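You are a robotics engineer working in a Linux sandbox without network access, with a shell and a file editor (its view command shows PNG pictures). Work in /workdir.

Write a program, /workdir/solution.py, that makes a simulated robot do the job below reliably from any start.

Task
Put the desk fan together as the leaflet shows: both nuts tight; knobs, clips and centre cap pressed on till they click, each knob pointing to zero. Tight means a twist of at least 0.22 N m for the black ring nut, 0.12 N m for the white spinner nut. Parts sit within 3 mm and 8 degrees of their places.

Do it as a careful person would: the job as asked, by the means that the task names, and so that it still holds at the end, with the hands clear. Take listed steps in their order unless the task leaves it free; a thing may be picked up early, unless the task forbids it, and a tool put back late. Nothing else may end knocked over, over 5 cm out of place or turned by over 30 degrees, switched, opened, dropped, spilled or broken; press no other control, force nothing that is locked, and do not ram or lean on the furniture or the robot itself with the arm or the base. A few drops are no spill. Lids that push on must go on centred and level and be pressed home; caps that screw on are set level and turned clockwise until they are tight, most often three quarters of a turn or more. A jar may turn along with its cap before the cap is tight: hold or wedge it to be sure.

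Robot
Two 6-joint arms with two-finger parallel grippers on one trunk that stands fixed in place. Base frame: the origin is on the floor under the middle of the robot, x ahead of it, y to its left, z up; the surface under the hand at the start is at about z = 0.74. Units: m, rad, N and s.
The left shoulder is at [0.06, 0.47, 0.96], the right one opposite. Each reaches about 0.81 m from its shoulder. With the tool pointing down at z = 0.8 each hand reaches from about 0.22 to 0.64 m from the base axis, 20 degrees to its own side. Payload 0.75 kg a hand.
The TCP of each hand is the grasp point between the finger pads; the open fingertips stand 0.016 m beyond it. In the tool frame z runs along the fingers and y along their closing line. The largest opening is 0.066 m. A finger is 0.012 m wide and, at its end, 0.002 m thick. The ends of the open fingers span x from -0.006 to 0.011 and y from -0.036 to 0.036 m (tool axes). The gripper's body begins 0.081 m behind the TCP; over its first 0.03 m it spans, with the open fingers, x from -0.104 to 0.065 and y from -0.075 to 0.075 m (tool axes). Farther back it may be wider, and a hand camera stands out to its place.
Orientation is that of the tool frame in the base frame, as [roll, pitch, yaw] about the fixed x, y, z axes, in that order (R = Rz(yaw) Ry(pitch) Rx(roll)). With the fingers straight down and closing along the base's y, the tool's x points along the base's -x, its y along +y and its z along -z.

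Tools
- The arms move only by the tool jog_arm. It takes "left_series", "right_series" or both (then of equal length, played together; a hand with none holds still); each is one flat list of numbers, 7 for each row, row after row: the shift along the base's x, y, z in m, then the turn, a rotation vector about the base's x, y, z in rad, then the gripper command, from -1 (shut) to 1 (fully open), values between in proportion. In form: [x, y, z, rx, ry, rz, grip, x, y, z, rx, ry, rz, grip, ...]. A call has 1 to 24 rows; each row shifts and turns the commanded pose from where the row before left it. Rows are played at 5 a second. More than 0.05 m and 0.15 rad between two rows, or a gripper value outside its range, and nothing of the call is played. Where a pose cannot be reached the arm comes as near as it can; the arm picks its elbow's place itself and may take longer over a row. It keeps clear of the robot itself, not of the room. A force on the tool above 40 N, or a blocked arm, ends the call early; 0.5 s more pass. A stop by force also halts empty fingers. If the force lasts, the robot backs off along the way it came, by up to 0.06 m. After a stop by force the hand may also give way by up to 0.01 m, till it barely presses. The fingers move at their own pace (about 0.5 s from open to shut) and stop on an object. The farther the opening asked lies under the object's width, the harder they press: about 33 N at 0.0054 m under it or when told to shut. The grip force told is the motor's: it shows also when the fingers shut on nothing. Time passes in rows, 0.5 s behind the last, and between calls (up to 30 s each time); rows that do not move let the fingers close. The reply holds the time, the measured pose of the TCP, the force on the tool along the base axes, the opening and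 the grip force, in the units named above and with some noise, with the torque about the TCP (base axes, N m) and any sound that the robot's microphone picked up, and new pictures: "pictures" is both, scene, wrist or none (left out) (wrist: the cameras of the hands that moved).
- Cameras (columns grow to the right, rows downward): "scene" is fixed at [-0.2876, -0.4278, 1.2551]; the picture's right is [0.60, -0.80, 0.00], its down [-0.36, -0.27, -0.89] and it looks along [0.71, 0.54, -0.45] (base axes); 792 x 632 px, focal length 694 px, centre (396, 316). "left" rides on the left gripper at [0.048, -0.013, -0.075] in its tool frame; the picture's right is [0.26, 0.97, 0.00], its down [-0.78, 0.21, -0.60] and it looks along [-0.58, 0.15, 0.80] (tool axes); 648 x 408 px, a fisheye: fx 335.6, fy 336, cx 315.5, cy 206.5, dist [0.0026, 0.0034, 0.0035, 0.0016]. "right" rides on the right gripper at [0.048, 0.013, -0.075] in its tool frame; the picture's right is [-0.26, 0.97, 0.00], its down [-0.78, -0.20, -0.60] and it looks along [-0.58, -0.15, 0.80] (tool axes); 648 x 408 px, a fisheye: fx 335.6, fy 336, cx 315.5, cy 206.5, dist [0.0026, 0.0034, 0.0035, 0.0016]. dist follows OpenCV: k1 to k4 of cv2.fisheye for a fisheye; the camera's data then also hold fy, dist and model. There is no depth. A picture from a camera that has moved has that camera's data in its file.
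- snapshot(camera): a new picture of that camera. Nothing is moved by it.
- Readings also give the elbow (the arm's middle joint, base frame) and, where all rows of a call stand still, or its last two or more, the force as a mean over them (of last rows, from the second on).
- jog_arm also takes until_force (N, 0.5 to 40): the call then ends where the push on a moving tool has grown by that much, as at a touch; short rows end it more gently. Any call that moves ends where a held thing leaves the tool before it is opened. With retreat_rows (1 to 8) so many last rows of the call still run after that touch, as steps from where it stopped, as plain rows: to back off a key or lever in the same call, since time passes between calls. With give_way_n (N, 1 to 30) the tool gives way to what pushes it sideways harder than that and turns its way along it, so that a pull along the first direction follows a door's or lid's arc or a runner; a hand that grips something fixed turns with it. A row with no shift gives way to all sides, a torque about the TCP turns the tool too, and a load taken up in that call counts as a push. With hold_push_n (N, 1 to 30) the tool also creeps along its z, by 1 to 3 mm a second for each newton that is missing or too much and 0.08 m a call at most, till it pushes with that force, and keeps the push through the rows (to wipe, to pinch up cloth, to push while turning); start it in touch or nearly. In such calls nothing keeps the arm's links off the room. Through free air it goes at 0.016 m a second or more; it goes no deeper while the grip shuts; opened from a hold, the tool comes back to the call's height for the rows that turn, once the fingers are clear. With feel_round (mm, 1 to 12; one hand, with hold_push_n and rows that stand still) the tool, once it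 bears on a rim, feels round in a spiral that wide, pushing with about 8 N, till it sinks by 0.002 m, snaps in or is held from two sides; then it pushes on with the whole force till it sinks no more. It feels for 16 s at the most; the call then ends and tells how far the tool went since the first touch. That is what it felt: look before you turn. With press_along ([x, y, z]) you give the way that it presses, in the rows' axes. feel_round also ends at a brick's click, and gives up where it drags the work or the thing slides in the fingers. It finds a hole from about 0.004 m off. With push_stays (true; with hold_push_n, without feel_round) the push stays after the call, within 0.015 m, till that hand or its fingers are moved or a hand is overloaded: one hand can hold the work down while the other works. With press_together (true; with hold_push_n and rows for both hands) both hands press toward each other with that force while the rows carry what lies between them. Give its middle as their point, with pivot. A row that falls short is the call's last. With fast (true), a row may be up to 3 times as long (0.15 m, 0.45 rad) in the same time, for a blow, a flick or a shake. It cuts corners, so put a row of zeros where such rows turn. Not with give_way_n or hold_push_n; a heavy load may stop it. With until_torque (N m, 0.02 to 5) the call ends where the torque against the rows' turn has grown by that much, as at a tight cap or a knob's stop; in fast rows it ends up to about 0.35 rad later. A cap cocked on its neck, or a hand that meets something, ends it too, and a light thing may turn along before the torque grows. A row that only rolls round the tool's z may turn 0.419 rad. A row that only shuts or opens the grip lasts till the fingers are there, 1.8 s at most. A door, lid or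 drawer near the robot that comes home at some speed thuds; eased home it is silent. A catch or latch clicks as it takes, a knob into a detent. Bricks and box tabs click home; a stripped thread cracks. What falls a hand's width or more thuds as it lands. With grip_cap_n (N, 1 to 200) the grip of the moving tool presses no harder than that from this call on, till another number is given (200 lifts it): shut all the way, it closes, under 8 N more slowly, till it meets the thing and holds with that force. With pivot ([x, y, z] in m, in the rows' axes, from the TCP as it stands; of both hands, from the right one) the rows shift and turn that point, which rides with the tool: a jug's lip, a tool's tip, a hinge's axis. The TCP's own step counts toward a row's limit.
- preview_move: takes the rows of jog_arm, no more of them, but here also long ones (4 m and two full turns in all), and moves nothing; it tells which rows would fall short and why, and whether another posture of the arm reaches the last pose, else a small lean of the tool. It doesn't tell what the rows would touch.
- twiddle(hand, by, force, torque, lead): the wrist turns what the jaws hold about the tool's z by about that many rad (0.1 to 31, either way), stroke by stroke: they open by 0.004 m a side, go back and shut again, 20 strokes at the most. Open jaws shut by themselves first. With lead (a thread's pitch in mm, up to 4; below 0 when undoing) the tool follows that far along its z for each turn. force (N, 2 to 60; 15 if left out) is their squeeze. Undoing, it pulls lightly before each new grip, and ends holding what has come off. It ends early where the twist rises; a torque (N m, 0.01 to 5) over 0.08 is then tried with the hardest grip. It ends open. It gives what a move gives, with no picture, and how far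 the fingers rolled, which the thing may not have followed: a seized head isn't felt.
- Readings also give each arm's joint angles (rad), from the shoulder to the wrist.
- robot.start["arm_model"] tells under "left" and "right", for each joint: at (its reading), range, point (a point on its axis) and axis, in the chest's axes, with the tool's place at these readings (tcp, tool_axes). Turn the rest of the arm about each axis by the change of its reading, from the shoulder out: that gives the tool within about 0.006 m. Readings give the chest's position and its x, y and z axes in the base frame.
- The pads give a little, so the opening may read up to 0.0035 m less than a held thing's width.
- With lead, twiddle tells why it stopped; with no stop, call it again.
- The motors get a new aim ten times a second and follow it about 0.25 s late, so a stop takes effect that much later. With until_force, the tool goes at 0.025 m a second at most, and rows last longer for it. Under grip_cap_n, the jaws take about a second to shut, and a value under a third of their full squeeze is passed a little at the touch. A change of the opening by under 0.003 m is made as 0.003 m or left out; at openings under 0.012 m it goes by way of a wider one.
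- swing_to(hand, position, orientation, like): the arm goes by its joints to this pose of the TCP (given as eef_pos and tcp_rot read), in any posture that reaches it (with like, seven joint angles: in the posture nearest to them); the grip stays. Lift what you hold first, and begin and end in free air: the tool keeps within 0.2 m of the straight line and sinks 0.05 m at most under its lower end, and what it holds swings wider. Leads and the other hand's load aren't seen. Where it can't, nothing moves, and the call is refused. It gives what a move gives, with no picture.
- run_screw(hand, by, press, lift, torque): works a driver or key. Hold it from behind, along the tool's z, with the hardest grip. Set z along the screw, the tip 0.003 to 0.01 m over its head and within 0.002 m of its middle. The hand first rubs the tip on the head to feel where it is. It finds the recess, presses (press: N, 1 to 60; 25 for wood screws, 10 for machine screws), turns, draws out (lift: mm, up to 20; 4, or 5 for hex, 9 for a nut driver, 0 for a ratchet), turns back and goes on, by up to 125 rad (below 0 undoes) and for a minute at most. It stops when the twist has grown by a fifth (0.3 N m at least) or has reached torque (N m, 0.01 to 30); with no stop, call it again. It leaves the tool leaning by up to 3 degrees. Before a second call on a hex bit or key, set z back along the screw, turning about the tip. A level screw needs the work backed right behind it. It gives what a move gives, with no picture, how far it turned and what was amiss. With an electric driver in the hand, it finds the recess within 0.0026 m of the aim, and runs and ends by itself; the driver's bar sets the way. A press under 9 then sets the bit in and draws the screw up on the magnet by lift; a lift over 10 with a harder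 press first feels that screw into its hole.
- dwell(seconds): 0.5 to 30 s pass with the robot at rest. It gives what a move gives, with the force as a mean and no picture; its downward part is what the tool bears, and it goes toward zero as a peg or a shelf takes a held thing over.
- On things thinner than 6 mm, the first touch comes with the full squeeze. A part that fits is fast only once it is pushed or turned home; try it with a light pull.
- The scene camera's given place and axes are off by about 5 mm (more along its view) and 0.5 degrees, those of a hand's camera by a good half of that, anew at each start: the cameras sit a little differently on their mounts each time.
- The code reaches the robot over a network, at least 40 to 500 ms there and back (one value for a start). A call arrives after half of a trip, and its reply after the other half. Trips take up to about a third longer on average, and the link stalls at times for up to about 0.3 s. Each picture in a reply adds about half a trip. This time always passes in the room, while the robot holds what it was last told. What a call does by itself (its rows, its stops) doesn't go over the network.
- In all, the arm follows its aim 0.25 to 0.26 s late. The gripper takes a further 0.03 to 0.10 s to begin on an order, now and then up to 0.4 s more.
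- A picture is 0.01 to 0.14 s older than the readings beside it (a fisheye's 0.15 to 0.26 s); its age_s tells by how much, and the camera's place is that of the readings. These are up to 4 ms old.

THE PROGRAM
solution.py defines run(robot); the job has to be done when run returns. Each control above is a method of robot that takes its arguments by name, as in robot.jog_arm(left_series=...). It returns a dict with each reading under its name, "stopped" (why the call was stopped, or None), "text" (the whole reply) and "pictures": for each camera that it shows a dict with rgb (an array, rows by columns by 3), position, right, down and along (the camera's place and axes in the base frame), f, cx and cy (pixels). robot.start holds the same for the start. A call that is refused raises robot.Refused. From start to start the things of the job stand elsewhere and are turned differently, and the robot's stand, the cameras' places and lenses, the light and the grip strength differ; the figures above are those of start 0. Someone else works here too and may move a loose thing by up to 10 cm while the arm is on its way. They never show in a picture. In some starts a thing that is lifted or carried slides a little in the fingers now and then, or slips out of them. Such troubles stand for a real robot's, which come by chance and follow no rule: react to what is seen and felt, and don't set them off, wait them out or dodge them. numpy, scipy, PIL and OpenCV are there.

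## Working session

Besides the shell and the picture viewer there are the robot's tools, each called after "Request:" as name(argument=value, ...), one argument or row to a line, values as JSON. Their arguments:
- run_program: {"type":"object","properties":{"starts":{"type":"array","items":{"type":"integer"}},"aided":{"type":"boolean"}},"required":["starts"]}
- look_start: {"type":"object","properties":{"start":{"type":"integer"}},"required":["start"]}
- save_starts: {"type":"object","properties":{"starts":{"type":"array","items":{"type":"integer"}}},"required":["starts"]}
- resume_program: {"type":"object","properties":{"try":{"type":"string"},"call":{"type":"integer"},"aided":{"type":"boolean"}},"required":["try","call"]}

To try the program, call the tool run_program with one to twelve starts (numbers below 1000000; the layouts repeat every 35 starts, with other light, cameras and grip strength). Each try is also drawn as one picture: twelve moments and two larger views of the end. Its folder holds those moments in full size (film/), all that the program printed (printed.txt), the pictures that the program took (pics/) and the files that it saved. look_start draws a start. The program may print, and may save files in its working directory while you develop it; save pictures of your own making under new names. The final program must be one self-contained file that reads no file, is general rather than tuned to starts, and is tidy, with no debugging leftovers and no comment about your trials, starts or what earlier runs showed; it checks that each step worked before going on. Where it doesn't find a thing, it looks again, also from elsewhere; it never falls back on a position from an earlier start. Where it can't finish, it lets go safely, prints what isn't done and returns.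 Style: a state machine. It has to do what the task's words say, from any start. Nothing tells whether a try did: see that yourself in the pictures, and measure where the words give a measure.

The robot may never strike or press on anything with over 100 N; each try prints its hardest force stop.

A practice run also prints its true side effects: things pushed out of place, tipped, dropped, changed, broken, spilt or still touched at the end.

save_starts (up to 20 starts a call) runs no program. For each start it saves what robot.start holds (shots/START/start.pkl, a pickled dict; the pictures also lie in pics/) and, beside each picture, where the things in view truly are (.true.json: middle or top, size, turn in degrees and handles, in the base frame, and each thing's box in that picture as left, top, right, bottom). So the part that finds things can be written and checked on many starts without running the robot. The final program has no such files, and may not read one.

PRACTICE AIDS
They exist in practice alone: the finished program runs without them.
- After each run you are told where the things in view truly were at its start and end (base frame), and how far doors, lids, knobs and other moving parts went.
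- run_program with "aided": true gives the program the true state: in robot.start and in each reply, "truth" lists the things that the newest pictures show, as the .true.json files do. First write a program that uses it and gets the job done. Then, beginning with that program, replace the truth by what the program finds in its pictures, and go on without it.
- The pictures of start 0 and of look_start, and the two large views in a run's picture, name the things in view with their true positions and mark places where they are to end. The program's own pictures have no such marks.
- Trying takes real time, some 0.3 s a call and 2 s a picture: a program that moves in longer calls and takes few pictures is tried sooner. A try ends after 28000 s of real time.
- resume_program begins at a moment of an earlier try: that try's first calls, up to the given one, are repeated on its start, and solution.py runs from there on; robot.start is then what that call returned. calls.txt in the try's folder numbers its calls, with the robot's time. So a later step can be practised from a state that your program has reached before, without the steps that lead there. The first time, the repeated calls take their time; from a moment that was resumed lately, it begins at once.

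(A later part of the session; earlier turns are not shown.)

```bash
cd /workdir; kill -- -$(cat /tmp/bash_jobs.1000/bfca84dd0607/pid); cat src/h_room.py
```

```text
from g_finding import *  # BUILD-DROP

# ----------------------------------------------------------------------------------------------
# The fan as it grows, and the choice of grasps and ways that keep clear of everything.
# ----------------------------------------------------------------------------------------------

ORDER = (SPEED_KNOB, TIMER_KNOB, WHITE_GUARD, RING_NUT, SPACER, PROPELLER, SPINNER_NUT, TEAL_GUARD,
         CLIP, CLIP, CLIP, CLIP, CAP)


class Seat:
    """Where a part goes.  Heights of its underside above the stand's, in millimetres: at the top of
    what it must pass, at the mouth of its fit, where it rests unforced, and where it ends."""

    def __init__(self, top, mouth, rest, end, places=((0, 0),)):
        self.top, self.mouth, self.rest, self.end = np.array([top, mouth, rest, end]) * MM
        self.places = [placed(x, y, end) for x, y in places]


SEATS = {
    SPEED_KNOB: Seat(30.5, 30.5, 22.5, 21.5, [(-KNOB_X, KNOB_Y)]),
    TIMER_KNOB: Seat(30.5, 30.5, 22.5, 21.5, [(KNOB_X, KNOB_Y)]),
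    WHITE_GUARD: Seat(144, 93.1, 87.8, 87.8),
    RING_NUT: Seat(144, 106.4, 98.7, 93.5),
    SPACER: Seat(144, 144, 105.5, 105.5),
    PROPELLER: Seat(144, 144, 114, 114),
    SPINNER_NUT: Seat(144, 144, 141.5, 134.5),
    TEAL_GUARD: Seat(149, 136.8, 124.3, 124.3),
    CLIP: Seat(136.8, 136.8, 130.5, 129, [TAB_RADIUS * along(angle * DEG)[:2] for angle in TAB_ANGLES]),
    CAP: Seat(167.8, 167.8, 159.5, 157.5),
}
BLADE_DISC = Solid(62, (4, 16), shows="")
PINS = Body(WHITE_GUARD.body.solids[3::2])
NECK_AND_SHAFT = Body(STAND.body.solids[4:6])


class Fan:
    """The stand and the parts on it, whose poses are given in the stand's frame."""

    def __init__(self, where, parts=()):
        self.pose, self.parts = where, list(parts)

    @property
    def due(self):
        return ORDER[len(self.parts)]

    def has(self, kind):
        return any(part.kind is kind for part in self.parts)

    def free_seats(self, kind):
        return [seat for seat in SEATS[kind].places
                if all(norm(seat[:3, 3] - part.pose[:3, 3]) > 3 * MM for part in self.parts if part.kind is kind)]

    def at_turn_of(self, kind):
        """The fan as it will be when this kind of part is put on."""
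        fan = Fan(self.pose, self.parts)
        for earlier in ORDER[len(self.parts):ORDER.index(kind)]:
            fan.parts.append(Thing(earlier, fan.free_seats(earlier)[0]))
        return fan

    @property
    def body(self):
        """What shows of it from above."""
        shown = {part.kind: part.kind.body for part in self.parts}
        shown[PROPELLER] = Body([PROPELLER.body.solids[0], BLADE_DISC])
        body, hidden = STAND.body, ()
        if self.has(WHITE_GUARD):
            body, hidden = NECK_AND_SHAFT, KNOBS
        if self.has(TEAL_GUARD):
            body, hidden, shown[WHITE_GUARD] = Body([]), (*KNOBS, *NUTS, SPACER, PROPELLER), PINS
        return sum((shown[part.kind].moved(part.pose) for part in self.parts if part.kind not in hidden), body)

    @property
    def pieces(self):
        """The stand and the large parts on it, in the base frame."""
        return [Thing(STAND, self.pose)] + [Thing(part.kind, self.pose @ part.pose) for part in self.parts if not part.kind.small]

    @property
    def skin(self):
        skins = [apply(part.pose, BLADE_DISC.skin(8 * MM)) if part.kind is PROPELLER else part.skin for part in self.parts]
        return apply(self.pose, np.concatenate([STAND.skin, *skins]))

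    def goals(self, kind):
        """The poses in which the part may be put on."""
        step = kind.period if kind in KNOBS + GUARDS else 10
        return np.array([self.pose @ seat @ round_about(yaw) for seat in self.free_seats(kind) for yaw in range(0, 360, step)])


def corners(*spans):
    return np.stack(np.meshgrid(*spans), -1).reshape(-1, 3) * MM


class Hand:
    """The gripper's body and the wrist behind it, as convex pieces given by their corners."""

    def __init__(self, *pieces):
        self.corners = np.concatenate(pieces)
        self.hulls = [Hull(piece) for piece in (*pieces, corners((-50, 50), (-50, 50), (-135, -250)))]


FINGERS = [Hull(finger_points(hull, 1, 0) * MM) for hull in FINGER_HULLS]
# As a rule the hand is given the room of a box.  In a tight place its rail, spur and camera alone count.
BOXED_HAND = Hand(corners((-104, 65), (-75, 75), (-81, -135)))
BARE_HAND = Hand(np.r_[corners((-24, 20), (-75, 75), (-71, -100)), corners((-40, 29), (-22, 22), (-71, -100))],
                 np.concatenate([corners(x, (-25, 25), z) for x, z in ((-104, -94), (-113, -116), ((-75, 28), -136), ((-40, 28), -84))]),
                 corners((20, 65), (-22, 22), (-70, -92)))
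REACH_IN = 0.1  # how far the hand goes along its own axis into a tight place
HAND_EDGES = np.r_[corners((-104, 65), (-75, 75), (-81, -111)), corners((-6, 11), (-8, 8), TIP_Z)]
TIP_SIDES = np.sign(HAND_EDGES) * (HAND_EDGES[:, 2:] > 0) * [0, 1, 0]
HAND_POINTS = np.r_[corners(np.linspace(-104, 65, 9), np.linspace(-75, 75, 7), (-81, -108, -135)),
                    corners((-25, 0, 25), np.linspace(-45, 45, 5), (0, -30, -55))]
TRUNK = np.array([0.195, 0.835])  # the x of its front and the z of its top
FIRST_TWIST, LAST_TWIST = -2.6, 2.5
LEANS = np.array([0, 10, 20, 30, 40, 48, -10, -20, -30]) * DEG
VANTAGES = ((0, -1.5, 0), (0, -0.9, 0.1), (0, -0.5, 0.45), (0, 0, 0.2), (0.06, 0, 0.55), (0, 0.5, 0.45), (0, 0.9, 0.1), (0, 1.5, 0))
FOOT = STAND.body.solids[0].skin(6 * MM)


def clearance(tool, gap, points, hand=BOXED_HAND):
    """The room that the hand has among these points, over the board and before the robot's trunk,
    beyond what its big parts need."""
    local = apply(inverse(tool), points)
    beside = local.copy()
    beside[:, 1] = np.abs(local[:, 1]) - gap / 2
    edges = apply(tool, HAND_EDGES + TIP_SIDES * gap / 2)
    return min(FINGERS[0].distance(beside), FINGERS[1].distance(beside) - 2 * MM,
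               *(hull.distance(local) - 5 * MM for hull in hand.hulls), apply(tool, hand.corners)[:, 2].min() - BOARD_Z - 10 * MM,
               (edges[:, ::2] - TRUNK).max(1).min())


def backed(tool, distance):
    return tool @ pose(-distance * UP)


def crowding(room, least):
    """The cost of having so little room."""
    return math.inf if room < least else max(0.0, 1 - (room - least) / (5 * MM)) ** 2


def strain(arm, tools):
    """The cost of the arm's postures for these poses of the tool."""
    joints = arm.joints_for(tools)
    slack = arm.slack(joints)
    cost = 2 * np.maximum(0.3 - slack, 0) + 0.1 * joints[..., 3] ** 2 + 0.01 * joints[..., 5] ** 2
    return np.where(slack > 0.02, cost, np.inf)


def as_held(kind, held):
    """A part's pose in the tool's frame once the pads have centred it and set it square."""
    if kind is WHITE_GUARD:
        return held
    axis = held[:3, 2]
    square, pinched = ([0, 1, 0], kind.height / 2) if abs(axis[1]) > 0.7 else ([1, 0, 1], kind.hold_z)
    rotation = turn_between(axis, unit(axis * square)) @ held[:3, :3]
    return pose(apply(held, UP * pinched) * [1, 0, 1] - rotation[:, 2] * pinched, rotation)


def tip_heights(tools, gaps, board):
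    """How high the lowest corner of the fingertips stands over the ground at these openings."""
    tips = corners((TIP_X - 4.8, TIP_X + 4.8), np.outer([-1, 1], gaps).ravel() / 2 / MM, TIP_Z)
    ends = tips @ np.swapaxes(tools[..., :3, :3], -1, -2) + tools[..., None, :3, 3]
    return (ends[..., 2] - board.ground(ends)).min(-1), ends[..., 2].min(-1)


def grasps(thing, board, leans, tight=False):
    """Poses of the tool that pinch the part with the closing line level, and their costs.  The closing
    line is square to the part's axis.  In a tight place a clip may be taken askew: it is as long as it
    is wide, so the pads turn it one way or the other."""
    kind, axis, tipped = thing.kind, thing.pose[:3, 2], tilt_of(thing.pose) > 50 * DEG
    centre = thing.middle if tipped else apply(thing.pose, UP * kind.hold_z)
    if kind is WHITE_GUARD:  # it is held by its rim, midway between two pins
        rims = [(thing.pose @ round_about(side + aside), 0.4 * bool(aside)) for side in range(0, 360, 90) for aside in (-15, 0, 15)]
        spots = [(apply(rim, (74.2 * MM, 0, kind.hold_z)), heading(rim[:3, 1] * sense), cost) for rim, cost in rims for sense in (1, -1)]
    elif kind is TEAL_GUARD:  # its tabs are in view while they lie along the tool's axes
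        spots = [(centre, yaw_of(thing.pose) + (TAB_ANGLES[0] + yaw) * DEG, 1 - math.cos(4 * yaw * DEG)) for yaw in range(0, 360, 10)]
    else:
        spots = [(centre, (0 if thing.upright else heading(axis)) + yaw * DEG, 0.0) for yaw in range(0, 360, 10)]
    pad = pose((0 if kind in NUTS else -TIP_X * MM, 0, kind.hold_z - kind.tips_z - TIP_Z * MM))
    centres, yaws, costs = (np.repeat(column, len(leans), 0) for column in zip(*spots))
    leans = np.tile(leans, len(spots))
    tools = np.tile(np.eye(4), (len(leans), 1, 1))
    tools[:, :3, :3], tools[:, :3, 3] = hand_turn(yaws, leans), centres
    tools = tools @ pad
    heights, lowest = tip_heights(tools, [kind.width, kind.opening + 4 * MM], board)
    lifts = np.maximum(1.5 * MM - heights, 0)
    tools[:, 2, 3] += lifts
    skews = np.abs(tools[:, :3, 1] @ axis)
    square = (tight and kind is CLIP) | (skews < (0.1 if tipped else 0.35))
    usable = square & (lowest + lifts < thing.skin[:, 2].max() - 2.5 * MM)
    return tools[usable], (costs + np.maximum(0.8 * leans, -1.3 * leans) + 2 * skews + lifts / (8 * MM))[usable]


def looking_at(arm, point, distance, yaw, lean):
    """The pose of the tool at which the hand's camera has the point in clear view."""
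    rotation = hand_turn(yaw, lean)
    return pose(point - rotation @ (unit((-0.35, 0.14 * arm.side, 0.92)) * distance + arm.mount[:3, 3]), rotation)


class Plan:
    """Which arm takes a part with which pose of the tool, and where part and tool end: down on the
    board, or on the fan.  In that case the seat is the goal in the stand's frame.  A plan is tight
    if the hand has to reach in under the fan for the part."""

    def __init__(self, thing, arm, grasp, goal, end, cost):
        self.thing, self.arm, self.grasp, self.goal, self.end = thing, arm, grasp, goal, end
        self.cost, self.onward, self.seat, self.tight = cost, math.inf, None, False

    @property
    def mounts(self):
        return self.seat is not None

    def turned_back(self):
        """The plan that puts the part back where it was taken from, instead of onto the fan."""
        return Plan(self.thing, self.arm, self.grasp, self.goal, self.grasp, self.cost) if self.mounts else self


def trouble(things):
    """The cost of moving these parts aside."""
    return sum(1 if thing.kind.small else 4 for thing in things)


def cheapest(plans):
    return min(filter(None, plans), key=lambda plan: plan.cost, default=None)


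class Room:
    """What is known of the table: the board, the fan and the loose parts."""

    def __init__(self, arms, board, fan, things):
        self.arms, self.board, self.fan, self.things = arms, board, fan, things
        self.near, self.shunned, self.tight = None, [], False
        front = max([BOARD_HALF[0] + 0.035] + [board.local(thing.middle)[0] + 0.03 for thing in things])
        across, up = np.meshgrid(np.arange(-0.36, 0.37, 0.012), np.arange(0.0, 0.27, 0.012))
        self.leaflet = apply(board.pose, np.stack([front + 0.5 * up, across, up + TABLE_Z - BOARD_Z], -1).reshape(-1, 3))

    def obstacles(self, without=None, near=None):
        skins = [thing.skin for thing in self.things if thing is not without]
        if without is None or without.kind is not STAND:
            skins.append(self.fan.skin)
        points = np.concatenate([self.leaflet, *skins])
        return points if near is None else points[norm(points[:, :2] - near[:2], axis=1) < 0.28]

    def blockers(self, thing):
        """The large things that may hide some of this one."""
        return [(other.kind.cover, other.pose) for other in self.things + self.fan.pieces
                if not other.kind.small and other.kind is not thing.kind and norm(other.middle - thing.middle) < 0.2]

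    def without(self, *things):
        room = copy.copy(self)
        room.things = [thing for thing in self.things if thing not in things]
        return room

    def at_turn_of(self, kind, stand):
        """The room as it will be when such a part is put on, with the stand at that pose."""
        room = self.without(*(thing for thing in self.things if ORDER.index(thing.kind) < ORDER.index(kind)))
        room.fan, room.near, room.tight = self.fan.at_turn_of(kind), None, False
        room.fan.pose = stand
        return room

    def pick_cost(self, thing, tool, around):
        kind, own = thing.kind, thing.skin
        hand, way = BOXED_HAND, [tool, raised(tool, kind.hover)]
        if self.tight:
            hand, way = BARE_HAND, [backed(tool, distance) for distance in np.linspace(0, REACH_IN, 5)]
            way += [raised(way[-1], height) for height in (0.03, 0.06, 0.09)]
        cost = crowding(min(clearance(step, kind.opening, around, hand) for step in way), 2.5 * MM)
        if kind is PROPELLER:
            blades = own[norm(kind.skin[:, :2], axis=1) > 16 * MM]
            return cost + 0.5 * crowding(min(clearance(tool, gap, blades) for gap in (kind.width, kind.opening)), 0.5 * MM)
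        return cost + (math.inf if clearance(tool, kind.opening, own) < 0.5 * MM else 0)

    def reach_costs(self, arm, thing, tools):
        """The costs of the arm's postures at these grasps, of departing from the plan in hand, and of
        doing again what has gone wrong."""
        def like(plan, within):
            return (arm is plan.arm) & (norm(tools - plan.grasp, axis=(1, 2)) < within)

        costs = strain(arm, tools) + strain(arm, backed(tools, REACH_IN) if self.tight else raised(tools, thing.kind.hover))
        costs += sum(0.5 * like(plan, 0.5) for plan in self.shunned if plan.thing.kind is thing.kind)
        return costs + 0.4 * ~like(self.near, 0.15) if self.near else costs

    def picks(self, thing):
        """The poses of the tool with which an arm could take the part."""
        tools, around = grasps(thing, self.board, LEANS, self.tight)[0], self.obstacles(thing, thing.middle)
        reached = np.min([self.reach_costs(arm, thing, tools) for arm in self.arms], 0) < math.inf
        return (tool for tool in tools[reached] if self.pick_cost(thing, tool, around) < math.inf)

    def can_pick(self, thing):
        return next(self.picks(thing), None) is not None

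    def goal_costs(self, arm, kind, ends, goals, mounts):
        """The costs of these poses of the tool at the goals, as far as posture and sight go."""
        seat = SEATS[kind]
        rise = seat.top - seat.end + 12 * MM if mounts else 30 * MM
        costs = strain(arm, ends) + strain(arm, raised(ends, rise))
        if not mounts:
            sunk = np.maximum(-tip_heights(ends, [kind.release], self.board)[0], 0)
            return costs + np.where(sunk < 3 * MM, sunk / (3 * MM), np.inf), rise
< truncated lines 299-323 >
..., None] + at_goals
            for i, j in zip(*np.unravel_index(np.argsort(costs, axis=None), costs.shape)):
                if costs[i, j] >= (best.cost if best else math.inf):
                    break
                key = np.round(ends[i, j] * 1000).astype(int).tobytes()
                if key not in places and picks.get(i, 0) < math.inf:
                    room = min(clearance(raised(ends[i, j], h), kind.release, there) for h in (0, rise / 2, rise))
                    places[key] = crowding(room, (-1 if holder else 1) * MM if mounts else 4 * MM)
                if i not in picks and places[key] < math.inf:
                    picks[i] = 0 if holder else self.pick_cost(thing, tools[i], around)
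                cost = costs[i, j] + picks.get(i, 0) + places.get(key, 0)
                if cost < (best.cost if best else math.inf):
                    best = Plan(thing, arm, tools[i], goals[j], ends[i, j], cost)
        return best

    def mounting(self, thing, holder=None, seat=None, places=None):
        """A plan that takes the part straight onto the fan, to this seat or to any that is free.
        A nut has to sit on the wrist's axis."""
        if holder and thing.kind in NUTS:
            held = inverse(holder.tool) @ thing.pose
            fit = norm(held[:2, 3] / (3 * MM, 5.5 * MM)) < 1 and angle_between(held[:3, 2], -UP) < 7 * DEG
        else:
            fit = holder or tilt_of(thing.pose) < (5 if thing.kind in NUTS else 15) * DEG
        goals = self.fan.goals(thing.kind) if seat is None else (self.fan.pose @ seat)[None]
        plan = self.best_plan(thing, goals, True, holder, places) if fit else None
        if plan:
            plan.seat = inverse(self.fan.pose) @ plan.goal
        return plan

    def free_spots(self, thing, way, spare):
        """Places on or just before the board with room for the part and the hand, the handiest first.
        They lie off the stand's way and the spare points."""
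        radius = thing.kind.radius
        spots = MAP[::12, ::12].reshape(-1, 2)
        steady = thing.kind.small and tilt_of(thing.pose) < 50 * DEG
        before = steady & (np.abs(self.board.local(spots)[:, 0] + BOARD_HALF[0] + radius + 24 * MM) < 12 * MM)
        spots = spots[before | (self.board.inset(spots) > min(radius, 30 * MM) + 18 * MM)]
        spots = spots[norm(spots - way[-1][:2, 3], axis=1) > 0.125 + radius]
        taken = np.concatenate([self.obstacles(thing)[::3], *(apply(where, FOOT[::3]) for where in way), *spare])[:, :2]
        room = np.array([norm(taken - spot, axis=1).min() for spot in spots]) - radius
        reach = np.min([norm(spots - arm.shoulder[:2], axis=1) for arm in self.arms], 0)
        costs = norm(spots - thing.middle[:2], axis=1) + np.abs(reach - 0.45) + 5 * np.maximum(0.07 - room, 0)
        return [spots[k] for k in np.argsort(costs + (self.board.inset(spots) < 0)) if room[k] > 20 * MM]

    def ferrying(self, thing, spare=(), holder=None):
        """A plan that sets the part down where it can be taken onto the fan, or else between the arms.
        One that is tipped is turned as far toward upright as the wrist allows, and topples the rest."""
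        if not holder and not self.can_pick(thing):
            return None
        kind, tilt = thing.kind, tilt_of(thing.pose)
        way = [self.fan.pose] + [where for leg in self.stand_legs() for where in leg]
        later = self.at_turn_of(kind, way[-1]).without(thing)
        nearest = min((arm.shoulder - thing.middle for arm in self.arms), key=norm)
        aligned = rot_z(-heading(thing.pose[:3, 2] if tilt < 150 * DEG else nearest)) @ thing.pose[:3, :3]
        spots, yaws, places = self.free_spots(thing, way, spare), range(0, 360, 30), {}
        if not spots and not kind.small and not holder:
            return self.making_room(thing, way, spare)

        def plan_to(spot, rotation, yaws):
            goals = np.array([lying(kind, spot, rot_z(yaw * DEG) @ rotation, self.board.ground(spot)) for yaw in yaws])
            return self.best_plan(thing, goals, False, holder)

        for swing in dict.fromkeys(np.clip((tilt, tilt - 25 * DEG, 0), 0, 65 * DEG)):
            rotation, plans = rot_y(-swing) @ aligned, []
            upright = yaw_of(rotation) if kind.period else 0.0
            for spot in spots[:120:3] + spots[120::2]:
                plan = plan_to(spot, rotation, yaws)
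                if plan is None:
                    continue
                costs = {yaw: then.cost for yaw in (yaws if kind in KNOBS else [0])
                         if (then := later.mounting(Thing(kind, level_at(*spot, yaw * DEG + upright)), places=places))}
                handy = [yaw for yaw in costs if costs[yaw] < min(costs.values()) + 0.4]
                if handy and (onward := plan_to(spot, rotation, handy) if kind in KNOBS else plan):
                    plan, onward.onward = onward, min(costs.values())
                if plan.onward < 2.2:
                    return plan
                plans.append(plan)
                if kind in KNOBS and len(plans) > 8:
                    break
            plans = [plan for plan in plans if holder or not thing.upright or norm(plan.goal[:2, 3] - thing.middle[:2]) > 30 * MM]
            if plans:
                return min(plans, key=lambda plan: plan.cost + min(2 * plan.onward, 20)
                           + 10 * max(norm(plan.goal[:3, 3] - arm.shoulder) for arm in self.arms))
        return None

    def making_room(self, thing, way, spare):
        """A plan that takes a small part off a place where this large one could then lie."""
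        small = [other for other in self.things if other.kind.small]
        options = [(spot, [other for other in small if norm(other.skin[:, :2] - spot, axis=1).min() < thing.kind.radius + 22 * MM])
                   for spot in self.without(*small).free_spots(thing, way, spare)]
        spot, crowd = min(options, key=lambda option: len(option[1]), default=(None, []))
        return next(filter(None, (self.ferrying(other, (*spare, thing.kind.skin + [*spot, 0])) for other in crowd)), None)

    def freeing(self, thing):
        """A plan that takes away a neighbour which keeps the hand from this part."""
        if self.can_pick(thing):
            return None
        others = [other for other in self.things if other is not thing and norm(other.middle - thing.middle) < 0.3]
        options = [(tool, [other for other in others if self.pick_cost(thing, tool, other.skin) == math.inf])
                   for tool in self.without(*others).picks(thing)]
        options.sort(key=lambda option: trouble(option[1]))
        for tool, hindering in options[:6]:
            hand = apply(tool, HAND_POINTS)
            spare = hand[hand[:, 2] < BOARD_Z + 55 * MM], thing.skin
            if plan := next(filter(None, (self.ferrying(other, spare) for other in hindering)), None):
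                return plan
        return None

    def fishing(self, thing):
        """A plan that fetches a part from so near the fan that the hand cannot come down on it."""
        room = copy.copy(self)
        room.tight = True
        if plan := room.ferrying(thing):
            plan.tight = True
        return plan

    def stand_legs(self):
        """How the stand is slid and then turned to where both arms can work on it, with its knobs
        toward the robot: for each leg, the poses along it."""
        def reach(spot):
            return min(norm(spot - arm.shoulder[:2]) for arm in self.arms)

        def facing(spot):
            def farthest_clip(turned):
                return max(reach(apply(level_at(*spot, turned), seat[:3, 3])[:2]) for seat in SEATS[CLIP].places)

            best = min(np.arange(-110, -69, 5) * DEG, key=farthest_clip)
            good = abs(wrap(yaw + 90 * DEG)) < 30 * DEG and farthest_clip(yaw) < max(farthest_clip(best) + 9 * MM, 0.555)
            return yaw if good else best

        if self.fan.has(WHITE_GUARD):
            return []
        here, yaw = self.fan.pose[:2, 3], yaw_of(self.fan.pose)
        x = 0.355 + np.clip(0.07 - self.board.inset((0.355, 0)), 0, 0.055)
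        if -0.022 < here[0] - x < 0.012 and abs(here[1]) < 0.045 and reach(here) < 0.572:
            routes = [[here]]
        else:
            spots = sorted(((x, y) for y in (0, -0.015, 0.015, -0.035, 0.035)), key=lambda spot: reach(spot) > 0.562)[:3]
            routes = [[*corner, spot] for spot in spots if reach(spot) < 0.568
                      for corner in ([], [(spot[0], here[1])], [(here[0], spot[1])])]
        ways = []
        for route in routes:
            stops = [level_at(*spot, yaw) for spot in (here, *route)] + [level_at(*route[-1], facing(route[-1]))]
            steps = [norm(difference(b, a) / [1, 1, 1, 10, 10, 10]) for a, b in zip(stops, stops[1:])]
            ways.append([straight(a, b, math.ceil(step / 0.022)) for a, b, step in zip(stops, stops[1:], steps) if step > 8 * MM])
        return min(ways, key=lambda legs: trouble(self.in_the_way(legs)) + 0.8 * len(legs))

    def in_the_way(self, legs):
        """The parts that the stand's foot would meet along these legs."""
        def meets(thing, where):
            return (np.abs(apply(inverse(where), thing.skin)[:, :2] / MM - (0, -22)) < (72, 82)).all(1).any()

        return [thing for thing in self.things if any(meets(thing, where) for leg in legs for where in leg)]

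    def shoving(self, leg):
        """A plan that moves the stand along the leg, held by its motor."""
        stand, plans = Thing(STAND, level_at(*self.fan.pose[:2, 3], yaw_of(self.fan.pose))), []
        around = self.obstacles(stand)
        tools, own_costs = grasps(stand, self.board, LEANS[:6])
        paths = np.array([stand.pose, *leg])[None] @ inverse(stand.pose) @ tools[:, None]
        for arm in self.arms:
            jumps = np.abs(np.diff(arm.joints_for(paths), axis=1)).max((1, 2))
            costs = (own_costs + self.reach_costs(arm, stand, tools) + strain(arm, paths).max(1)
                     + strain(arm, raised(paths[:, -1], STAND.hover)) + np.where(jumps < 0.8, 0, np.inf))
            for i in np.argsort(costs)[:min(40, np.isfinite(costs).sum())]:
                cost = costs[i] + self.pick_cost(stand, tools[i], around)
                plans.append(Plan(stand, arm, tools[i], leg, paths[i, -1], cost))
        return cheapest(plan for plan in plans if plan.cost < math.inf)

    def shut_in(self, thing, stand):
        """Whether the fan, with its stand at that pose, would overhang the part or keep the hand from it."""
        later = thing.kind.small and thing.kind not in KNOBS
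        near = norm(thing.middle[:2] - stand[:2, 3]) < (0.112 if thing.upright else 0.15) + thing.kind.radius
        return later and near or not self.at_turn_of(thing.kind, stand).can_pick(thing)

    def next_plan(self):
        """What to move next: a part out of the way, the stand to its place, or the next part onto the fan."""
        legs, kind = self.stand_legs(), self.fan.due
        for thing in self.in_the_way(legs):
            if plan := self.ferrying(thing) or self.freeing(thing):
                return plan
        for thing in self.things if legs or kind is WHITE_GUARD else ():
            if self.shut_in(thing, legs[-1][-1] if legs else self.fan.pose) and (plan := self.ferrying(thing)):
                return plan
        if legs:
            return self.shoving(legs[0])
        things = [thing for thing in self.things if thing.kind is kind]
        direct = cheapest(map(self.mounting, things))
        if direct and direct.cost < 2.5:
            return direct
        ferry = cheapest(map(self.ferrying, [direct.thing] if direct else things))
        if direct:
            return ferry if ferry and ferry.onward < direct.cost - 1 else direct
        return ferry or next(filter(None, (way(thing) for way in (self.freeing, self.fishing) for thing in things)), None)

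    def vantages(self, arm, point, distance):
        """Poses of the tool in free air from which the arm sees the point."""
        points, ahead = self.obstacles(), heading(point - arm.shoulder)
        tools = [looking_at(arm, point, distance + farther, ahead + aside, lean) for farther, aside, lean in VANTAGES]
        return [tool for tool in tools if arm.slack(arm.joints_for(tool)) > 0 and clearance(tool, FULL_GAP, points) > 14 * MM]

    def route(self, arm, target, load, held, wary):
        """Joint angles that take the tool to the target at the lowest height that is clear, or warily high."""
        def aloft(tool, height):
            tool = raised(tool, max(0.0, height - tool[2, 3]))
            for _ in range(60):
                if arm.joints_for(tool)[2] > JOINT_RANGE[0, 2]:
                    break
                tool = pose(3 * MM * unit((arm.shoulder - tool[:3, 3]) * [1, 1, 0])) @ tool
            return tool

        def room_at(tool):
            room = clearance(tool, max(arm.opening, arm.gap), points)
            return min(room, load.kind.hull.distance(apply(inverse(tool @ held), points)) - 3 * MM) if load else room

        def clear(tool):
            drags = load and apply(tool @ held, load.kind.skin)[:, 2].min() < BOARD_Z + 15 * MM
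            return not drags and tool[2, 3] > BOARD_Z + 35 * MM and room_at(tool) > 12 * MM

        def foot_of_climb(tool):
            """A load climbs clear of the fan's overhang, and well inside the board's edge in case it falls."""
            def cost(foot):
                return 0.3 * norm(foot[:3, 3] - tool[:3, 3]) + max(0.0, 0.1 - self.board.inset((foot @ held)[:3, 3]))

            if not load or tool[2, 3] > BOARD_Z + 0.11 or self.fan.pieces[0].covers((tool @ held)[:3, 3]):
                return tool
            steps = [distance * (along(angle * DEG) + UP / 4) for distance in (0.03, 0.06, 0.09) for angle in range(0, 360, 45)]
            least = min(room_at(tool) + 1 * MM, 10 * MM)
            for foot in sorted([tool] + [pose(step) @ tool for step in steps], key=cost):
                way = [*straight(tool, foot, 4), *(aloft(foot, height) for height in np.arange(0.82, 0.95, 0.025))]
                if arm.slack(arm.joints_for(foot)) > 0 and all(room_at(step) > least for step in way):
                    return foot
            return tool

        here, points = arm.tool, self.obstacles(load)
        feet = foot_of_climb(here), foot_of_climb(target)
        for height in (1.0,) if wary else (0.0, 0.83, 0.87, 0.91, 0.95, 0.98, 1.01):
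            out, back = feet if height > 0.85 else (here, target)
            first, last = aloft(out, height), aloft(back, height)
            start, end = arm.joints_for(first), arm.joints_for(last)
            count = 2 + int(norm(first[:3, 3] - last[:3, 3]) / 0.015 + np.abs(end - start).max() / 0.15)
            if all(map(clear, arm.tool_at(np.linspace(start, end, count)))):
                break
        return arm.line(here, out, first) + [start, end, end] + arm.line(last, back, target)
```

```bash
cd /workdir; cat src/j_job.py
```

```text
from i_skills import *  # BUILD-DROP

# ----------------------------------------------------------------------------------------------
# The job as a state machine.  Each state does one step, checks it, and returns the next state.
# ----------------------------------------------------------------------------------------------

CLICKING, HIDING = (*KNOBS, CLIP, CAP), (*GUARDS, PROPELLER, CAP)
LIGHT_GRIP = {RING_NUT: 8, SPINNER_NUT: 6}
TIGHT = {RING_NUT: 0.34, SPINNER_NUT: 0.22}  # N m as read, which takes in the wrist's own friction
AIMS = np.array([(0, 0, 0)] * 3 + [(1.1, 0, 0), (-1.1, 0, 0), (0, 0, 0), (0, 0.9, 0), (0, -0.9, 0), (0, 0, 0)]) * MM
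SCREWING_TIPS = 5 * MM  # how high the fingertips stand above a nut's underside
MOST_SETBACKS, MOST_PLANS, MOST_STROKES = 8, 24, 24


class Job(Worker):
    def __init__(self, robot):
        super().__init__(robot)
        self.offered = False  # whether the part has been brought to its seat
        self.unsure = None  # the plan of a part that may be on the fan
        self.clicks = 0  # how many clicks had been heard before the part was offered
        self.height, self.strokes, self.snug = 0.0, 0, 0  # how high it sits, and how often it was turned and felt tight
        self.advance()

    def run(self, state):
        while state:
            self.enter(state)  # DEBUG
            try:
                state = state()
            except Setback as setback:
                print(f"Setback in step '{state.__name__}': {setback}")
                self.setbacks += 1
                self.shunned += [self.plan] if self.plan else []
                self.lost |= isinstance(setback, Lost) or self.setbacks % 3 == 0
                state = None if state == self.give_up else self.recover if self.setbacks <= MOST_SETBACKS else self.give_up
        missing = ORDER[len(self.fan.parts):] if self.room else ORDER
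        print("Not done: " + ", ".join(kind.name for kind in missing) if missing else "The fan is put together.")

    def advance(self):
        """Start the counts of attempts afresh, since the job has got on."""
        self.setbacks = self.plans = 0
        self.rejected, self.shunned = [], []

    def begin(self):
        """Take both arms out of each other's way."""
        self.use(self.arms[1])
        return self.survey

    def survey(self):
        """Look the table over, and find the fan and the parts that are still loose.  One that does not
        show now is taken to lie where it showed before, until a closer look, unless it has been handled."""
        last_seen = self.plan.thing.middle if self.plan and self.setbacks > 1 else None
        untouched = self.room.without(*self.rejected, *(plan.thing for plan in self.shunned)).things if self.room else []
        views = self.sweep((0, 25, -25)[self.setbacks % 3])
        if self.room and self.fan.has(WHITE_GUARD):
            closer = self.circle(apply(self.fan.pose, 60 * MM * UP), 0.27, 4)
            self.seek_fan(closer[::-1])
            views, things = views + closer, []
        elif self.calibrate(views):
            things = self.room.things
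        elif self.unsure and self.fan.due is WHITE_GUARD:
            return self.revisit
        else:
            raise Lost("the stand is not in sight")
        if last_seen is not None:
            views += self.circle(np.r_[last_seen[:2], BOARD_Z], 0.22, 3)
        wanted = [kind for kind in ORDER[len(self.fan.parts):] if all(thing.kind is not kind for thing in things)]
        doubted = [thing for thing in self.rejected if sum(thing.covers(other.middle) for other in self.rejected) > 1]
        found = find_things(views, wanted, self.room.board, things + self.fan.pieces + doubted)
        for thing in untouched + doubted:
            alike = [other for other in found if other.kind is thing.kind]
            if len(alike) < wanted.count(thing.kind) and not any(other.covers(thing.middle) for other in found):
                found.append(thing)
        self.room = Room(self.arms, self.room.board, self.fan, things + found)
        self.surveyed()  # DEBUG
        if self.unsure and sum(thing.kind is self.fan.due for thing in things + found) < ORDER[len(self.fan.parts):].count(self.fan.due):
            return self.revisit
        if len(found) < len(wanted) and self.setbacks < 2:
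            raise Lost("not all parts are in sight")
        self.lost = False
        return self.choose

    def revisit(self):
        """A part that was let go on the fan and is not on the table may be in its place after all."""
        plan = self.plan = self.unsure
        self.use(plan.arm)
        self.arm.opening, self.offered, self.lost = self.kind.release, True, False
        self.room.things = self.room.without(plan.thing).things + [plan.thing]
        self.travel(self.at_height(SEATS[self.kind].top + 8 * MM) @ inverse(plan.goal) @ plan.end)
        return self.inspect

    def choose(self):
        """Decide what to move next, with which arm and where to."""
        if len(self.fan.parts) == len(ORDER):
            return self.finish
        self.plans += 1
        if self.plans > MOST_PLANS:
            return self.give_up
        self.fan.pose, self.offered = levelled(self.fan.pose), False
        self.room.shunned = self.shunned
        plan, self.room.near = self.room.next_plan(), None
        if plan is None:
            raise Lost(f"there is no way to get the {self.fan.due.name} to its place")
        self.use(plan.arm)
        self.plan, self.arm.opening = plan, plan.thing.kind.opening
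        self.planned()  # DEBUG
        return self.rehearse if plan.mounts and self.kind in HIDING else self.approach

    def rehearse(self):
        """The part will hide the fan, so look at the fan first from where the hand will be."""
        seat = SEATS[self.kind]
        view = self.look_from(raised(self.plan.end, seat.mouth - seat.end + 6 * MM))
        self.need_fan(view)
        if self.kind is TEAL_GUARD:
            self.fan.pose = self.find_turn(view, self.fan.pose).pose
        return self.approach

    def approach(self):
        """Look at the part from some way off and from just above it."""
        def hovering():
            return backed(plan.grasp, REACH_IN) if plan.tight else raised(plan.grasp, self.kind.hover)

        plan, arm = self.plan, self.arm
        posture = arm.joints_for(hovering())
        vantages = sorted(self.room.vantages(arm, plan.thing.middle, 0.2), key=lambda tool: norm(arm.joints_for(tool) - posture))
        direct = plan.tight or not vantages
        if direct or self.recognise(self.look_from(vantages[0]), 20 * MM):
            if self.recognise(self.look_from(hovering()), 20 * MM if direct else 8 * MM):
                return self.fish if plan.tight else self.take
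        self.room.near = plan
        return self.choose

    def pinch(self, before, grasp):
        """Go by way of a pose just before the grasp, and close the fingers on the part.  Returns its pose in the tool's frame."""
        arm = self.arm
        arm.settle(before, height=3 * MM)
        arm.move(grasp, rest=1, pace=0.012)
        arm.settle(grasp, tolerance=1 * MM)
        if norm(difference(arm.tool, grasp)[:3]) > 6 * MM:
            raise Setback(f"the hand does not get down to the {self.kind.name}")
        held, self.plan.thing.views = inverse(arm.tool) @ self.plan.thing.pose, []
        arm.grip(0, rest=3, grip_cap_n=200)
        self.note("shut", held[:3, 3] / MM)  # DEBUG
        if not self.grips:
            raise Setback(f"the fingers have missed the {self.kind.name}")
        return held

    def take(self, grasp=None):
        """Come down on the part and grip it."""
        grasp = self.plan.grasp if grasp is None else grasp
        if self.kind is STAND:
            self.pinch(raised(grasp, 20 * MM), grasp)
            return self.shove
        self.held = as_held(self.kind, self.pinch(raised(grasp, 12 * MM), grasp))
        return self.lift

    def fish(self):
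        """Reach in under the fan and grip the part.  Whatever happens, the hand comes out the way it went in."""
        arm, plan = self.arm, self.plan
        outside = arm.tool
        try:
            if not self.recognise(arm.view(arm.move(backed(plan.grasp, 35 * MM), pace=0.012, rest=2, look=True)), 8 * MM):
                raise Setback(f"the {self.kind.name} does not lie as it seemed to")
            self.held = as_held(self.kind, self.pinch(backed(plan.grasp, 20 * MM), plan.grasp))
        finally:
            arm.move(outside, pace=0.012, rest=1)
        return self.lift

    def lift(self):
        """Lift the part, and see how it sits in the hand."""
        self.unsure = None if self.kind is self.fan.due else self.unsure
        self.need_held(self.rise(30 * MM), 2 * MM, 0.03)
        return self.carry

    def shove(self):
        """Slide or turn the stand on the board, taking some of its weight."""
        arm, stand = self.arm, self.plan.thing
        held = inverse(levelled(stand.pose)) @ arm.tool
        for where in self.plan.goal:
            arm.move(raised(where @ held, 4 * MM), free=False, pace=0.005, rest=1)
            self.fan.pose = stand.pose = levelled(arm.tool @ inverse(held))
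        for _ in range(3):
            arm.drag(self.plan.goal[-1] @ inverse(stand.pose) @ arm.tool)
            self.fan.pose = stand.pose = levelled(arm.tool @ inverse(held))
        arm.relax()
        self.open(STAND.opening)
        self.recognise(self.rise(STAND.hover), 20 * MM)
        if self.room.stand_legs():
            return self.choose
        self.advance()
        return self.survey

    def carry(self):
        """Settle where the part can go, the way it sits in the hand."""
        thing, room = self.plan.thing, self.room
        thing.pose = self.arm.tool @ self.held
        if self.plan.mounts:
            plan = None if self.lost else room.mounting(thing, self.arm, self.plan.seat) or room.mounting(thing, self.arm)
            plan = plan or room.ferrying(thing, holder=self.arm) or self.plan.turned_back()
            plan.grasp, self.plan = self.plan.grasp, plan
        return self.offer if self.plan.mounts else self.put_down

    def put_down(self):
        """Set the part on the board, and see how it has come to lie."""
        arm, thing, end, board = self.arm, self.plan.thing, self.plan.end, self.room.board
        self.travel(raised(end, 30 * MM), rest=1)
        skin = apply(end @ self.held, self.kind.skin)
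        clear = min((skin[:, 2] - board.ground(skin)).min(), tip_heights(end, [self.kind.width], board)[0])
        arm.settle(raised(end, 5 * MM - clear), tolerance=2 * MM, height=2 * MM)
        arm.move(raised(arm.tool, -8 * MM), free=False, pace=0.004, rest=1)
        arm.relax()
        thing.pose = arm.tool @ self.held
        self.open(self.kind.release)
        self.unsure = None if self.kind is self.fan.due else self.unsure
        self.recognise(self.rise(self.kind.hover), 20 * MM)
        return self.survey if self.lost else self.choose

    def offer(self):
        """Bring the part over its seat, and down to the mouth of the fit."""
        seat = SEATS[self.kind]
        self.clicks, self.strokes, self.snug, self.unsure = self.link.clicks, 0, 0, self.plan
        self.find_both(self.look_from(self.at_height(seat.top + 12 * MM) @ inverse(self.held)))
        self.offered = True
        if seat.top > seat.mouth:
            self.arm.settle(self.at_height(seat.top + 6 * MM), self.held, 1 * MM, 3 * MM)
        return self.insert

    def insert(self):
        """Line the part up by sight and try it in its fit; if it stays on the mouth, try again.  Each miss
        tilts a clip in the fingers, which does not show, so it gets few tries with one grip."""
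        arm, seat = self.arm, SEATS[self.kind]
        depth, lever = min(5 * MM, seat.mouth - seat.rest), 0.12 if self.kind in GUARDS else 0.02
        for attempt, aside in enumerate(AIMS[:2] if self.kind is CLIP else AIMS):
            arm.settle(self.at_height(seat.mouth + 7 * MM), self.held, 1.5 * MM, 2.5 * MM, lever)
            self.find_both(arm.look())
            shift = pose(rot_z(heading(arm.tool[:3, 0])) @ aside)
            arm.settle(shift @ self.at_height(seat.mouth + 7.5 * MM), self.held, 0.6 * MM, 2.5 * MM, lever)
            self.note("aimed", difference(arm.tool @ self.held, self.at_height(seat.mouth)) / MM, look=True)  # DEBUG
            short = self.lower(shift @ self.at_height(seat.mouth - depth - 1 * MM), depth + 4.5 * MM, depth + 2 * MM)
            self.note("probed", round(short / MM, 1), look=True)  # DEBUG
            if short > depth / 2 + 1 * MM and attempt % 3 == 2 and self.kind in KNOBS:
                arm.feel(self.held)
                self.note("felt", look=True)  # DEBUG
            self.find_both(arm.look(), shaded=True)
            miss = self.off_seat(arm.tool @ self.held)
            if norm(miss[:2]) < 3 * MM and miss[2] < seat.mouth - seat.end - depth / 2:
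                return self.seat
            self.find_both(arm.view(arm.move(raised(arm.tool, 12 * MM), free=False, pace=0.005, rest=2, look=True)))
        raise Setback(f"the {self.kind.name} does not go on")

    def seat(self):
        """Let the part down as far as it goes by itself."""
        seat = SEATS[self.kind]
        for _ in range(3):
            if self.height_of(self.arm.tool @ self.held) < seat.rest + 1 * MM:
                break
            self.lower(self.at_height(seat.rest - 1.5 * MM))
        self.note("seated", round((self.height_of(self.arm.tool @ self.held) - seat.rest) / MM, 1), look=True)  # DEBUG
        if self.kind not in CLICKING + NUTS:
            return self.let_go
        if self.height_of(self.arm.tool @ self.held) > seat.rest + 2.2 * MM:
            raise Setback(f"the {self.kind.name} does not go down")
        return self.press if self.kind in CLICKING else self.catch_thread

    @property
    def fast(self):
        """Whether the part has clicked on, or has shown often enough that it is tight."""
        if self.kind in CLICKING:
            return self.link.clicks > self.clicks
        return self.snug >= (2 if self.height < SEATS[self.kind].end + 1.7 * MM else 4)

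    def push(self, frame, forces):
        """Push down ever harder until there is a click."""
        start = self.arm.tool[:3, 3]
        for force in forces:
            self.arm.bear(frame, force)
            self.note("bear", force)  # DEBUG
            if self.fast:
                break
            if norm(self.arm.tool[:3, 3] - start) > 8 * MM:
                raise Setback(f"the hand slides off the {self.kind.name}'s seat")

    def press(self):
        """Press the held part on, and let go under a light push, since a pull would take it off again."""
        self.push(self.held, () if self.fast else (4, 8, 12, 16, 20))
        self.arm.bear(self.held, 3, rest=0)
        self.open(self.kind.release)
        return self.inspect

    def tap(self):
        """Press the part on with the shut fingertips, which can push harder than the grip holds."""
        arm = self.arm
        tip = placed(TIP_X + np.clip(-60 * arm.tool[2, 0], -4.8, 4.8), 0, TIP_Z)
        top = pose(apply(self.plan.thing.pose, UP * self.kind.height), arm.tool[:3, :3])
        arm.grip(0)
        arm.settle(raised(top, 4 * MM), tip, 0.7 * MM, 1.5 * MM)
        arm.move(raised(arm.tool, -6 * MM), free=False, pace=0.004, rest=1)
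        self.push(tip, (8, 14, 20, 25, 30))
        arm.relax()
        arm.move(raised(arm.tool, 10 * MM), pace=0.01)
        if not self.fast:
            raise Setback(f"the {self.kind.name} does not click")
        return self.let_go

    def catch_thread(self):
        """Give the nut its first turn."""
        arm = self.arm
        arm.grip(0, grip_cap_n=8)
        arm.bear(self.held, 2)
        arm.roll(LAST_TWIST - arm.joints[5], until_torque=0.08)
        self.height = SEATS[self.kind].rest
        self.note("first stroke", look=True)  # DEBUG
        return self.regrip

    def regrip(self):
        """Let go of the nut, turn the wrist back, and centre the fingers on the nut again."""
        arm, seat = self.arm, SEATS[self.kind]
        self.strokes += 1
        if self.strokes > MOST_STROKES:
            raise Setback(f"the {self.kind.name} does not get tight")
        arm.relax()
        self.open(self.kind.release + 2 * MM)
        view = arm.view(arm.roll(FIRST_TWIST - arm.joints[5], rest=2, look=True))
        fit = self.find_on_fan(view, [self.height], (0.4 * MM, 0.4 * MM, 1 * MM), 0.003)
        if fit.support < SHOWS:
            return self.inspect
        self.height = np.clip(self.height_of(fit.pose), seat.end, seat.mouth)
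        axis, tool = self.fan.pose[:3, 2], arm.tool[:3, :3]
        grasp = pose(self.at_height(self.height + SCREWING_TIPS + TIP_Z * MM)[:3, 3], turn_between(tool[:, 2], -axis) @ tool)
        if norm(difference(grasp, arm.tool)[:2]) > 4 * MM:
            arm.move(raised(arm.tool, max(0.0, grasp[2, 3] + 14 * MM - arm.tool[2, 3])))
            arm.settle(raised(grasp, 14 * MM), tolerance=1 * MM, height=3 * MM)
        arm.settle(grasp, tolerance=0.6 * MM)
        return self.screw

    @property
    def tips_on_nut(self):
        """How high the fingertips stand above the nut's underside."""
        return self.height_of(self.arm.tool @ placed(0, 0, TIP_Z)) - self.height

    def screw(self):
        """Turn the nut by one stroke of the wrist: with a light grip that lets it run true until its
        thread has caught, and from then on slowly and with the stand held down."""
        arm = self.arm
        caught = self.snug or self.height < SEATS[self.kind].rest - 0.7 * MM
        if self.tips_on_nut > self.kind.height - 2 * MM:
            return self.regrip
        arm.grip(0, grip_cap_n=200 if caught else LIGHT_GRIP[self.kind])
        self.note("closed", round(self.tips_on_nut / MM, 1))  # DEBUG
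        if not self.grips or self.tips_on_nut < 2 * MM:
            return self.regrip
        if self.snug:
            return self.tighten
        arm.bear(np.eye(4), 6 if caught else 1.5, rest=0)
        stopped = arm.roll(LAST_TWIST - arm.joints[5], 0.1 if caught else 0.4, until_torque=0.08)["stopped"]
        self.note("stroke", self.strokes, round(self.height / MM, 1), round(arm.joints[5], 2))  # DEBUG
        return self.tighten if stopped and "torque" in stopped else self.regrip

    def tighten(self):
        """Grip hard, hold the stand down, and turn by small steps until the twist is enough.  The nut
        counts as tight once it takes that twist again at once, after a fresh grip."""
        arm, goal, twist = self.arm, TIGHT[self.kind], 0.0
        arm.grip(0, grip_cap_n=200)
        arm.bear(np.eye(4), 9, rest=1)
        start = arm.joints[5]
        while twist < goal and arm.aim[5] < min(start + 0.8, JOINT_RANGE[1, 5]):
            arm.roll(np.clip((goal + 0.08 - twist) / 7, 0.015, 0.04))
            twist = -arm.reading("torque") @ arm.read_pose()[:3, 2]
            self.note("twist", round(twist, 3), round(arm.joints[5], 3))  # DEBUG
        self.snug = 0 if twist < goal else self.snug + 1 if arm.joints[5] < start + 0.5 else 1
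        return self.let_go if self.fast else self.regrip

    def let_go(self):
        self.arm.relax()
        self.open(self.kind.release)
        return self.inspect

    def appraise(self, view):
        """Find the part that has been let go.  Tells how well it shows, whether it stands upright over its seat,
        and whether it is down on it."""
        kind, seat = self.kind, SEATS[self.kind]
        fit = self.find_on_fan(view, [seat.end, seat.rest] + [seat.mouth] * (kind not in CLICKING), (1 * MM, 1 * MM, 2 * MM), 0.04)
        self.plan.thing.pose, self.height = fit.pose, self.height_of(fit.pose)
        miss = self.off_seat(fit.pose)
        upright = fit.support > SHOWS and norm(miss[:2]) < 2.5 * MM and norm(miss[3:5]) < 6 * DEG
        return fit.support, upright, upright and miss[2] < 2.5 * MM and (kind is not TEAL_GUARD or abs(miss[5]) < 4 * DEG)

    def reappraise(self):
        """One picture may mislead, so look from other sides.  If they show no better, the hand comes back."""
        above, place = self.arm.tool, self.at_height(SEATS[self.kind].end)[:3, 3]
        vantages = sorted(self.room.vantages(self.arm, place, 0.19), key=lambda tool: -norm(difference(tool, above)[3:]))
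        for tool in vantages[:2] + [above]:
            support, upright, home = self.appraise(self.look_from(tool))
            if home:
                break
        return support, upright, home

    def inspect(self):
        """See that the part sits in its place."""
        kind, seat, thing = self.kind, SEATS[self.kind], self.plan.thing
        done = kind not in CLICKING + NUTS or self.fast
        support, upright, home = self.appraise(self.rise(30 * MM))
        if done and not home and kind not in CLICKING:
            support, upright, home = self.reappraise()
        if done and upright and kind in KNOBS and abs(self.off_seat(thing.pose)[5]) > 3 * DEG and self.strokes < 3:
            return self.dial
        if done and (home or kind in CLICKING):
            self.room.things.remove(thing)
            self.fan.parts.append(Thing(kind, self.plan.seat))
            self.plan, self.unsure, self.offered = None, None, False
            self.advance()
            return self.choose
        if upright and kind in CLICKING + NUTS and self.height < (seat.mouth + seat.rest) / 2 + 1 * MM:
            return self.tap if kind in CLICKING else self.regrip
        if support > 0.55 and (kind not in NUTS or self.height > seat.rest + 2 * MM) and self.setbacks % 2 == 0:
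            return self.retake
        raise Lost(f"the {kind.name} is not in its place")

    def dial(self):
        """Turn a knob that has clicked on until it points to zero."""
        plan, zero = self.plan, self.at_height(SEATS[self.kind].end)
        self.strokes += 1
        plan.thing.pose = zero @ pose(rotation=rot_z(self.off_seat(plan.thing.pose)[5]))
        grasp = plan.thing.pose @ inverse(plan.goal) @ plan.end
        held = self.pinch(raised(grasp, 12 * MM), grasp)
        self.arm.move(zero @ inverse(held), free=False, pace=0.004, rest=1)
        return self.let_go

    def retake(self):
        """Take up a part that lies askew on the fan, with the grasp that it was brought with."""
        plan = self.plan
        self.setbacks += 1
        self.open(self.kind.opening)
        return self.take(plan.thing.pose @ inverse(plan.goal) @ plan.end)

    def recover(self):
        """Get the hand clear; then go on with what it holds, or else look afresh.  A part that has failed
        at its seat is put back for a fresh grip."""
        arm = self.arm
        arm.relax()
        if self.held is not None and self.grips:
            arm.grip(0, grip_cap_n=200)
            above = SEATS[self.kind].top + 12 * MM - self.height_of(arm.tool @ self.held) if self.offered else 0
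            self.lost |= not self.find_held(self.rise(max(above, 15 * MM)), 2 * MM, 0.03)
            if self.offered and not self.lost:
                self.plan = self.plan.turned_back()
            self.offered = False
            return self.carry
        self.open(min(max(arm.opening, arm.gap + 10 * MM), FULL_GAP))
        if self.offered and not self.lost:
            return self.inspect
        if arm.tool[2, 3] < 0.96:
            self.rise(30 * MM)
        return self.survey if self.lost else self.choose

    def give_up(self):
        """Set down what is held and withdraw."""
        if self.held is not None and self.grips and not self.offered:
            self.plan = self.plan.turned_back()
            self.put_down()
        self.arm.relax()
        self.open(min(max(self.arm.opening, self.arm.gap + 10 * MM), FULL_GAP))
        return self.finish()

    def finish(self):
        self.park()


def run(robot):
    job = Job(robot)
    job.run(job.begin)
```

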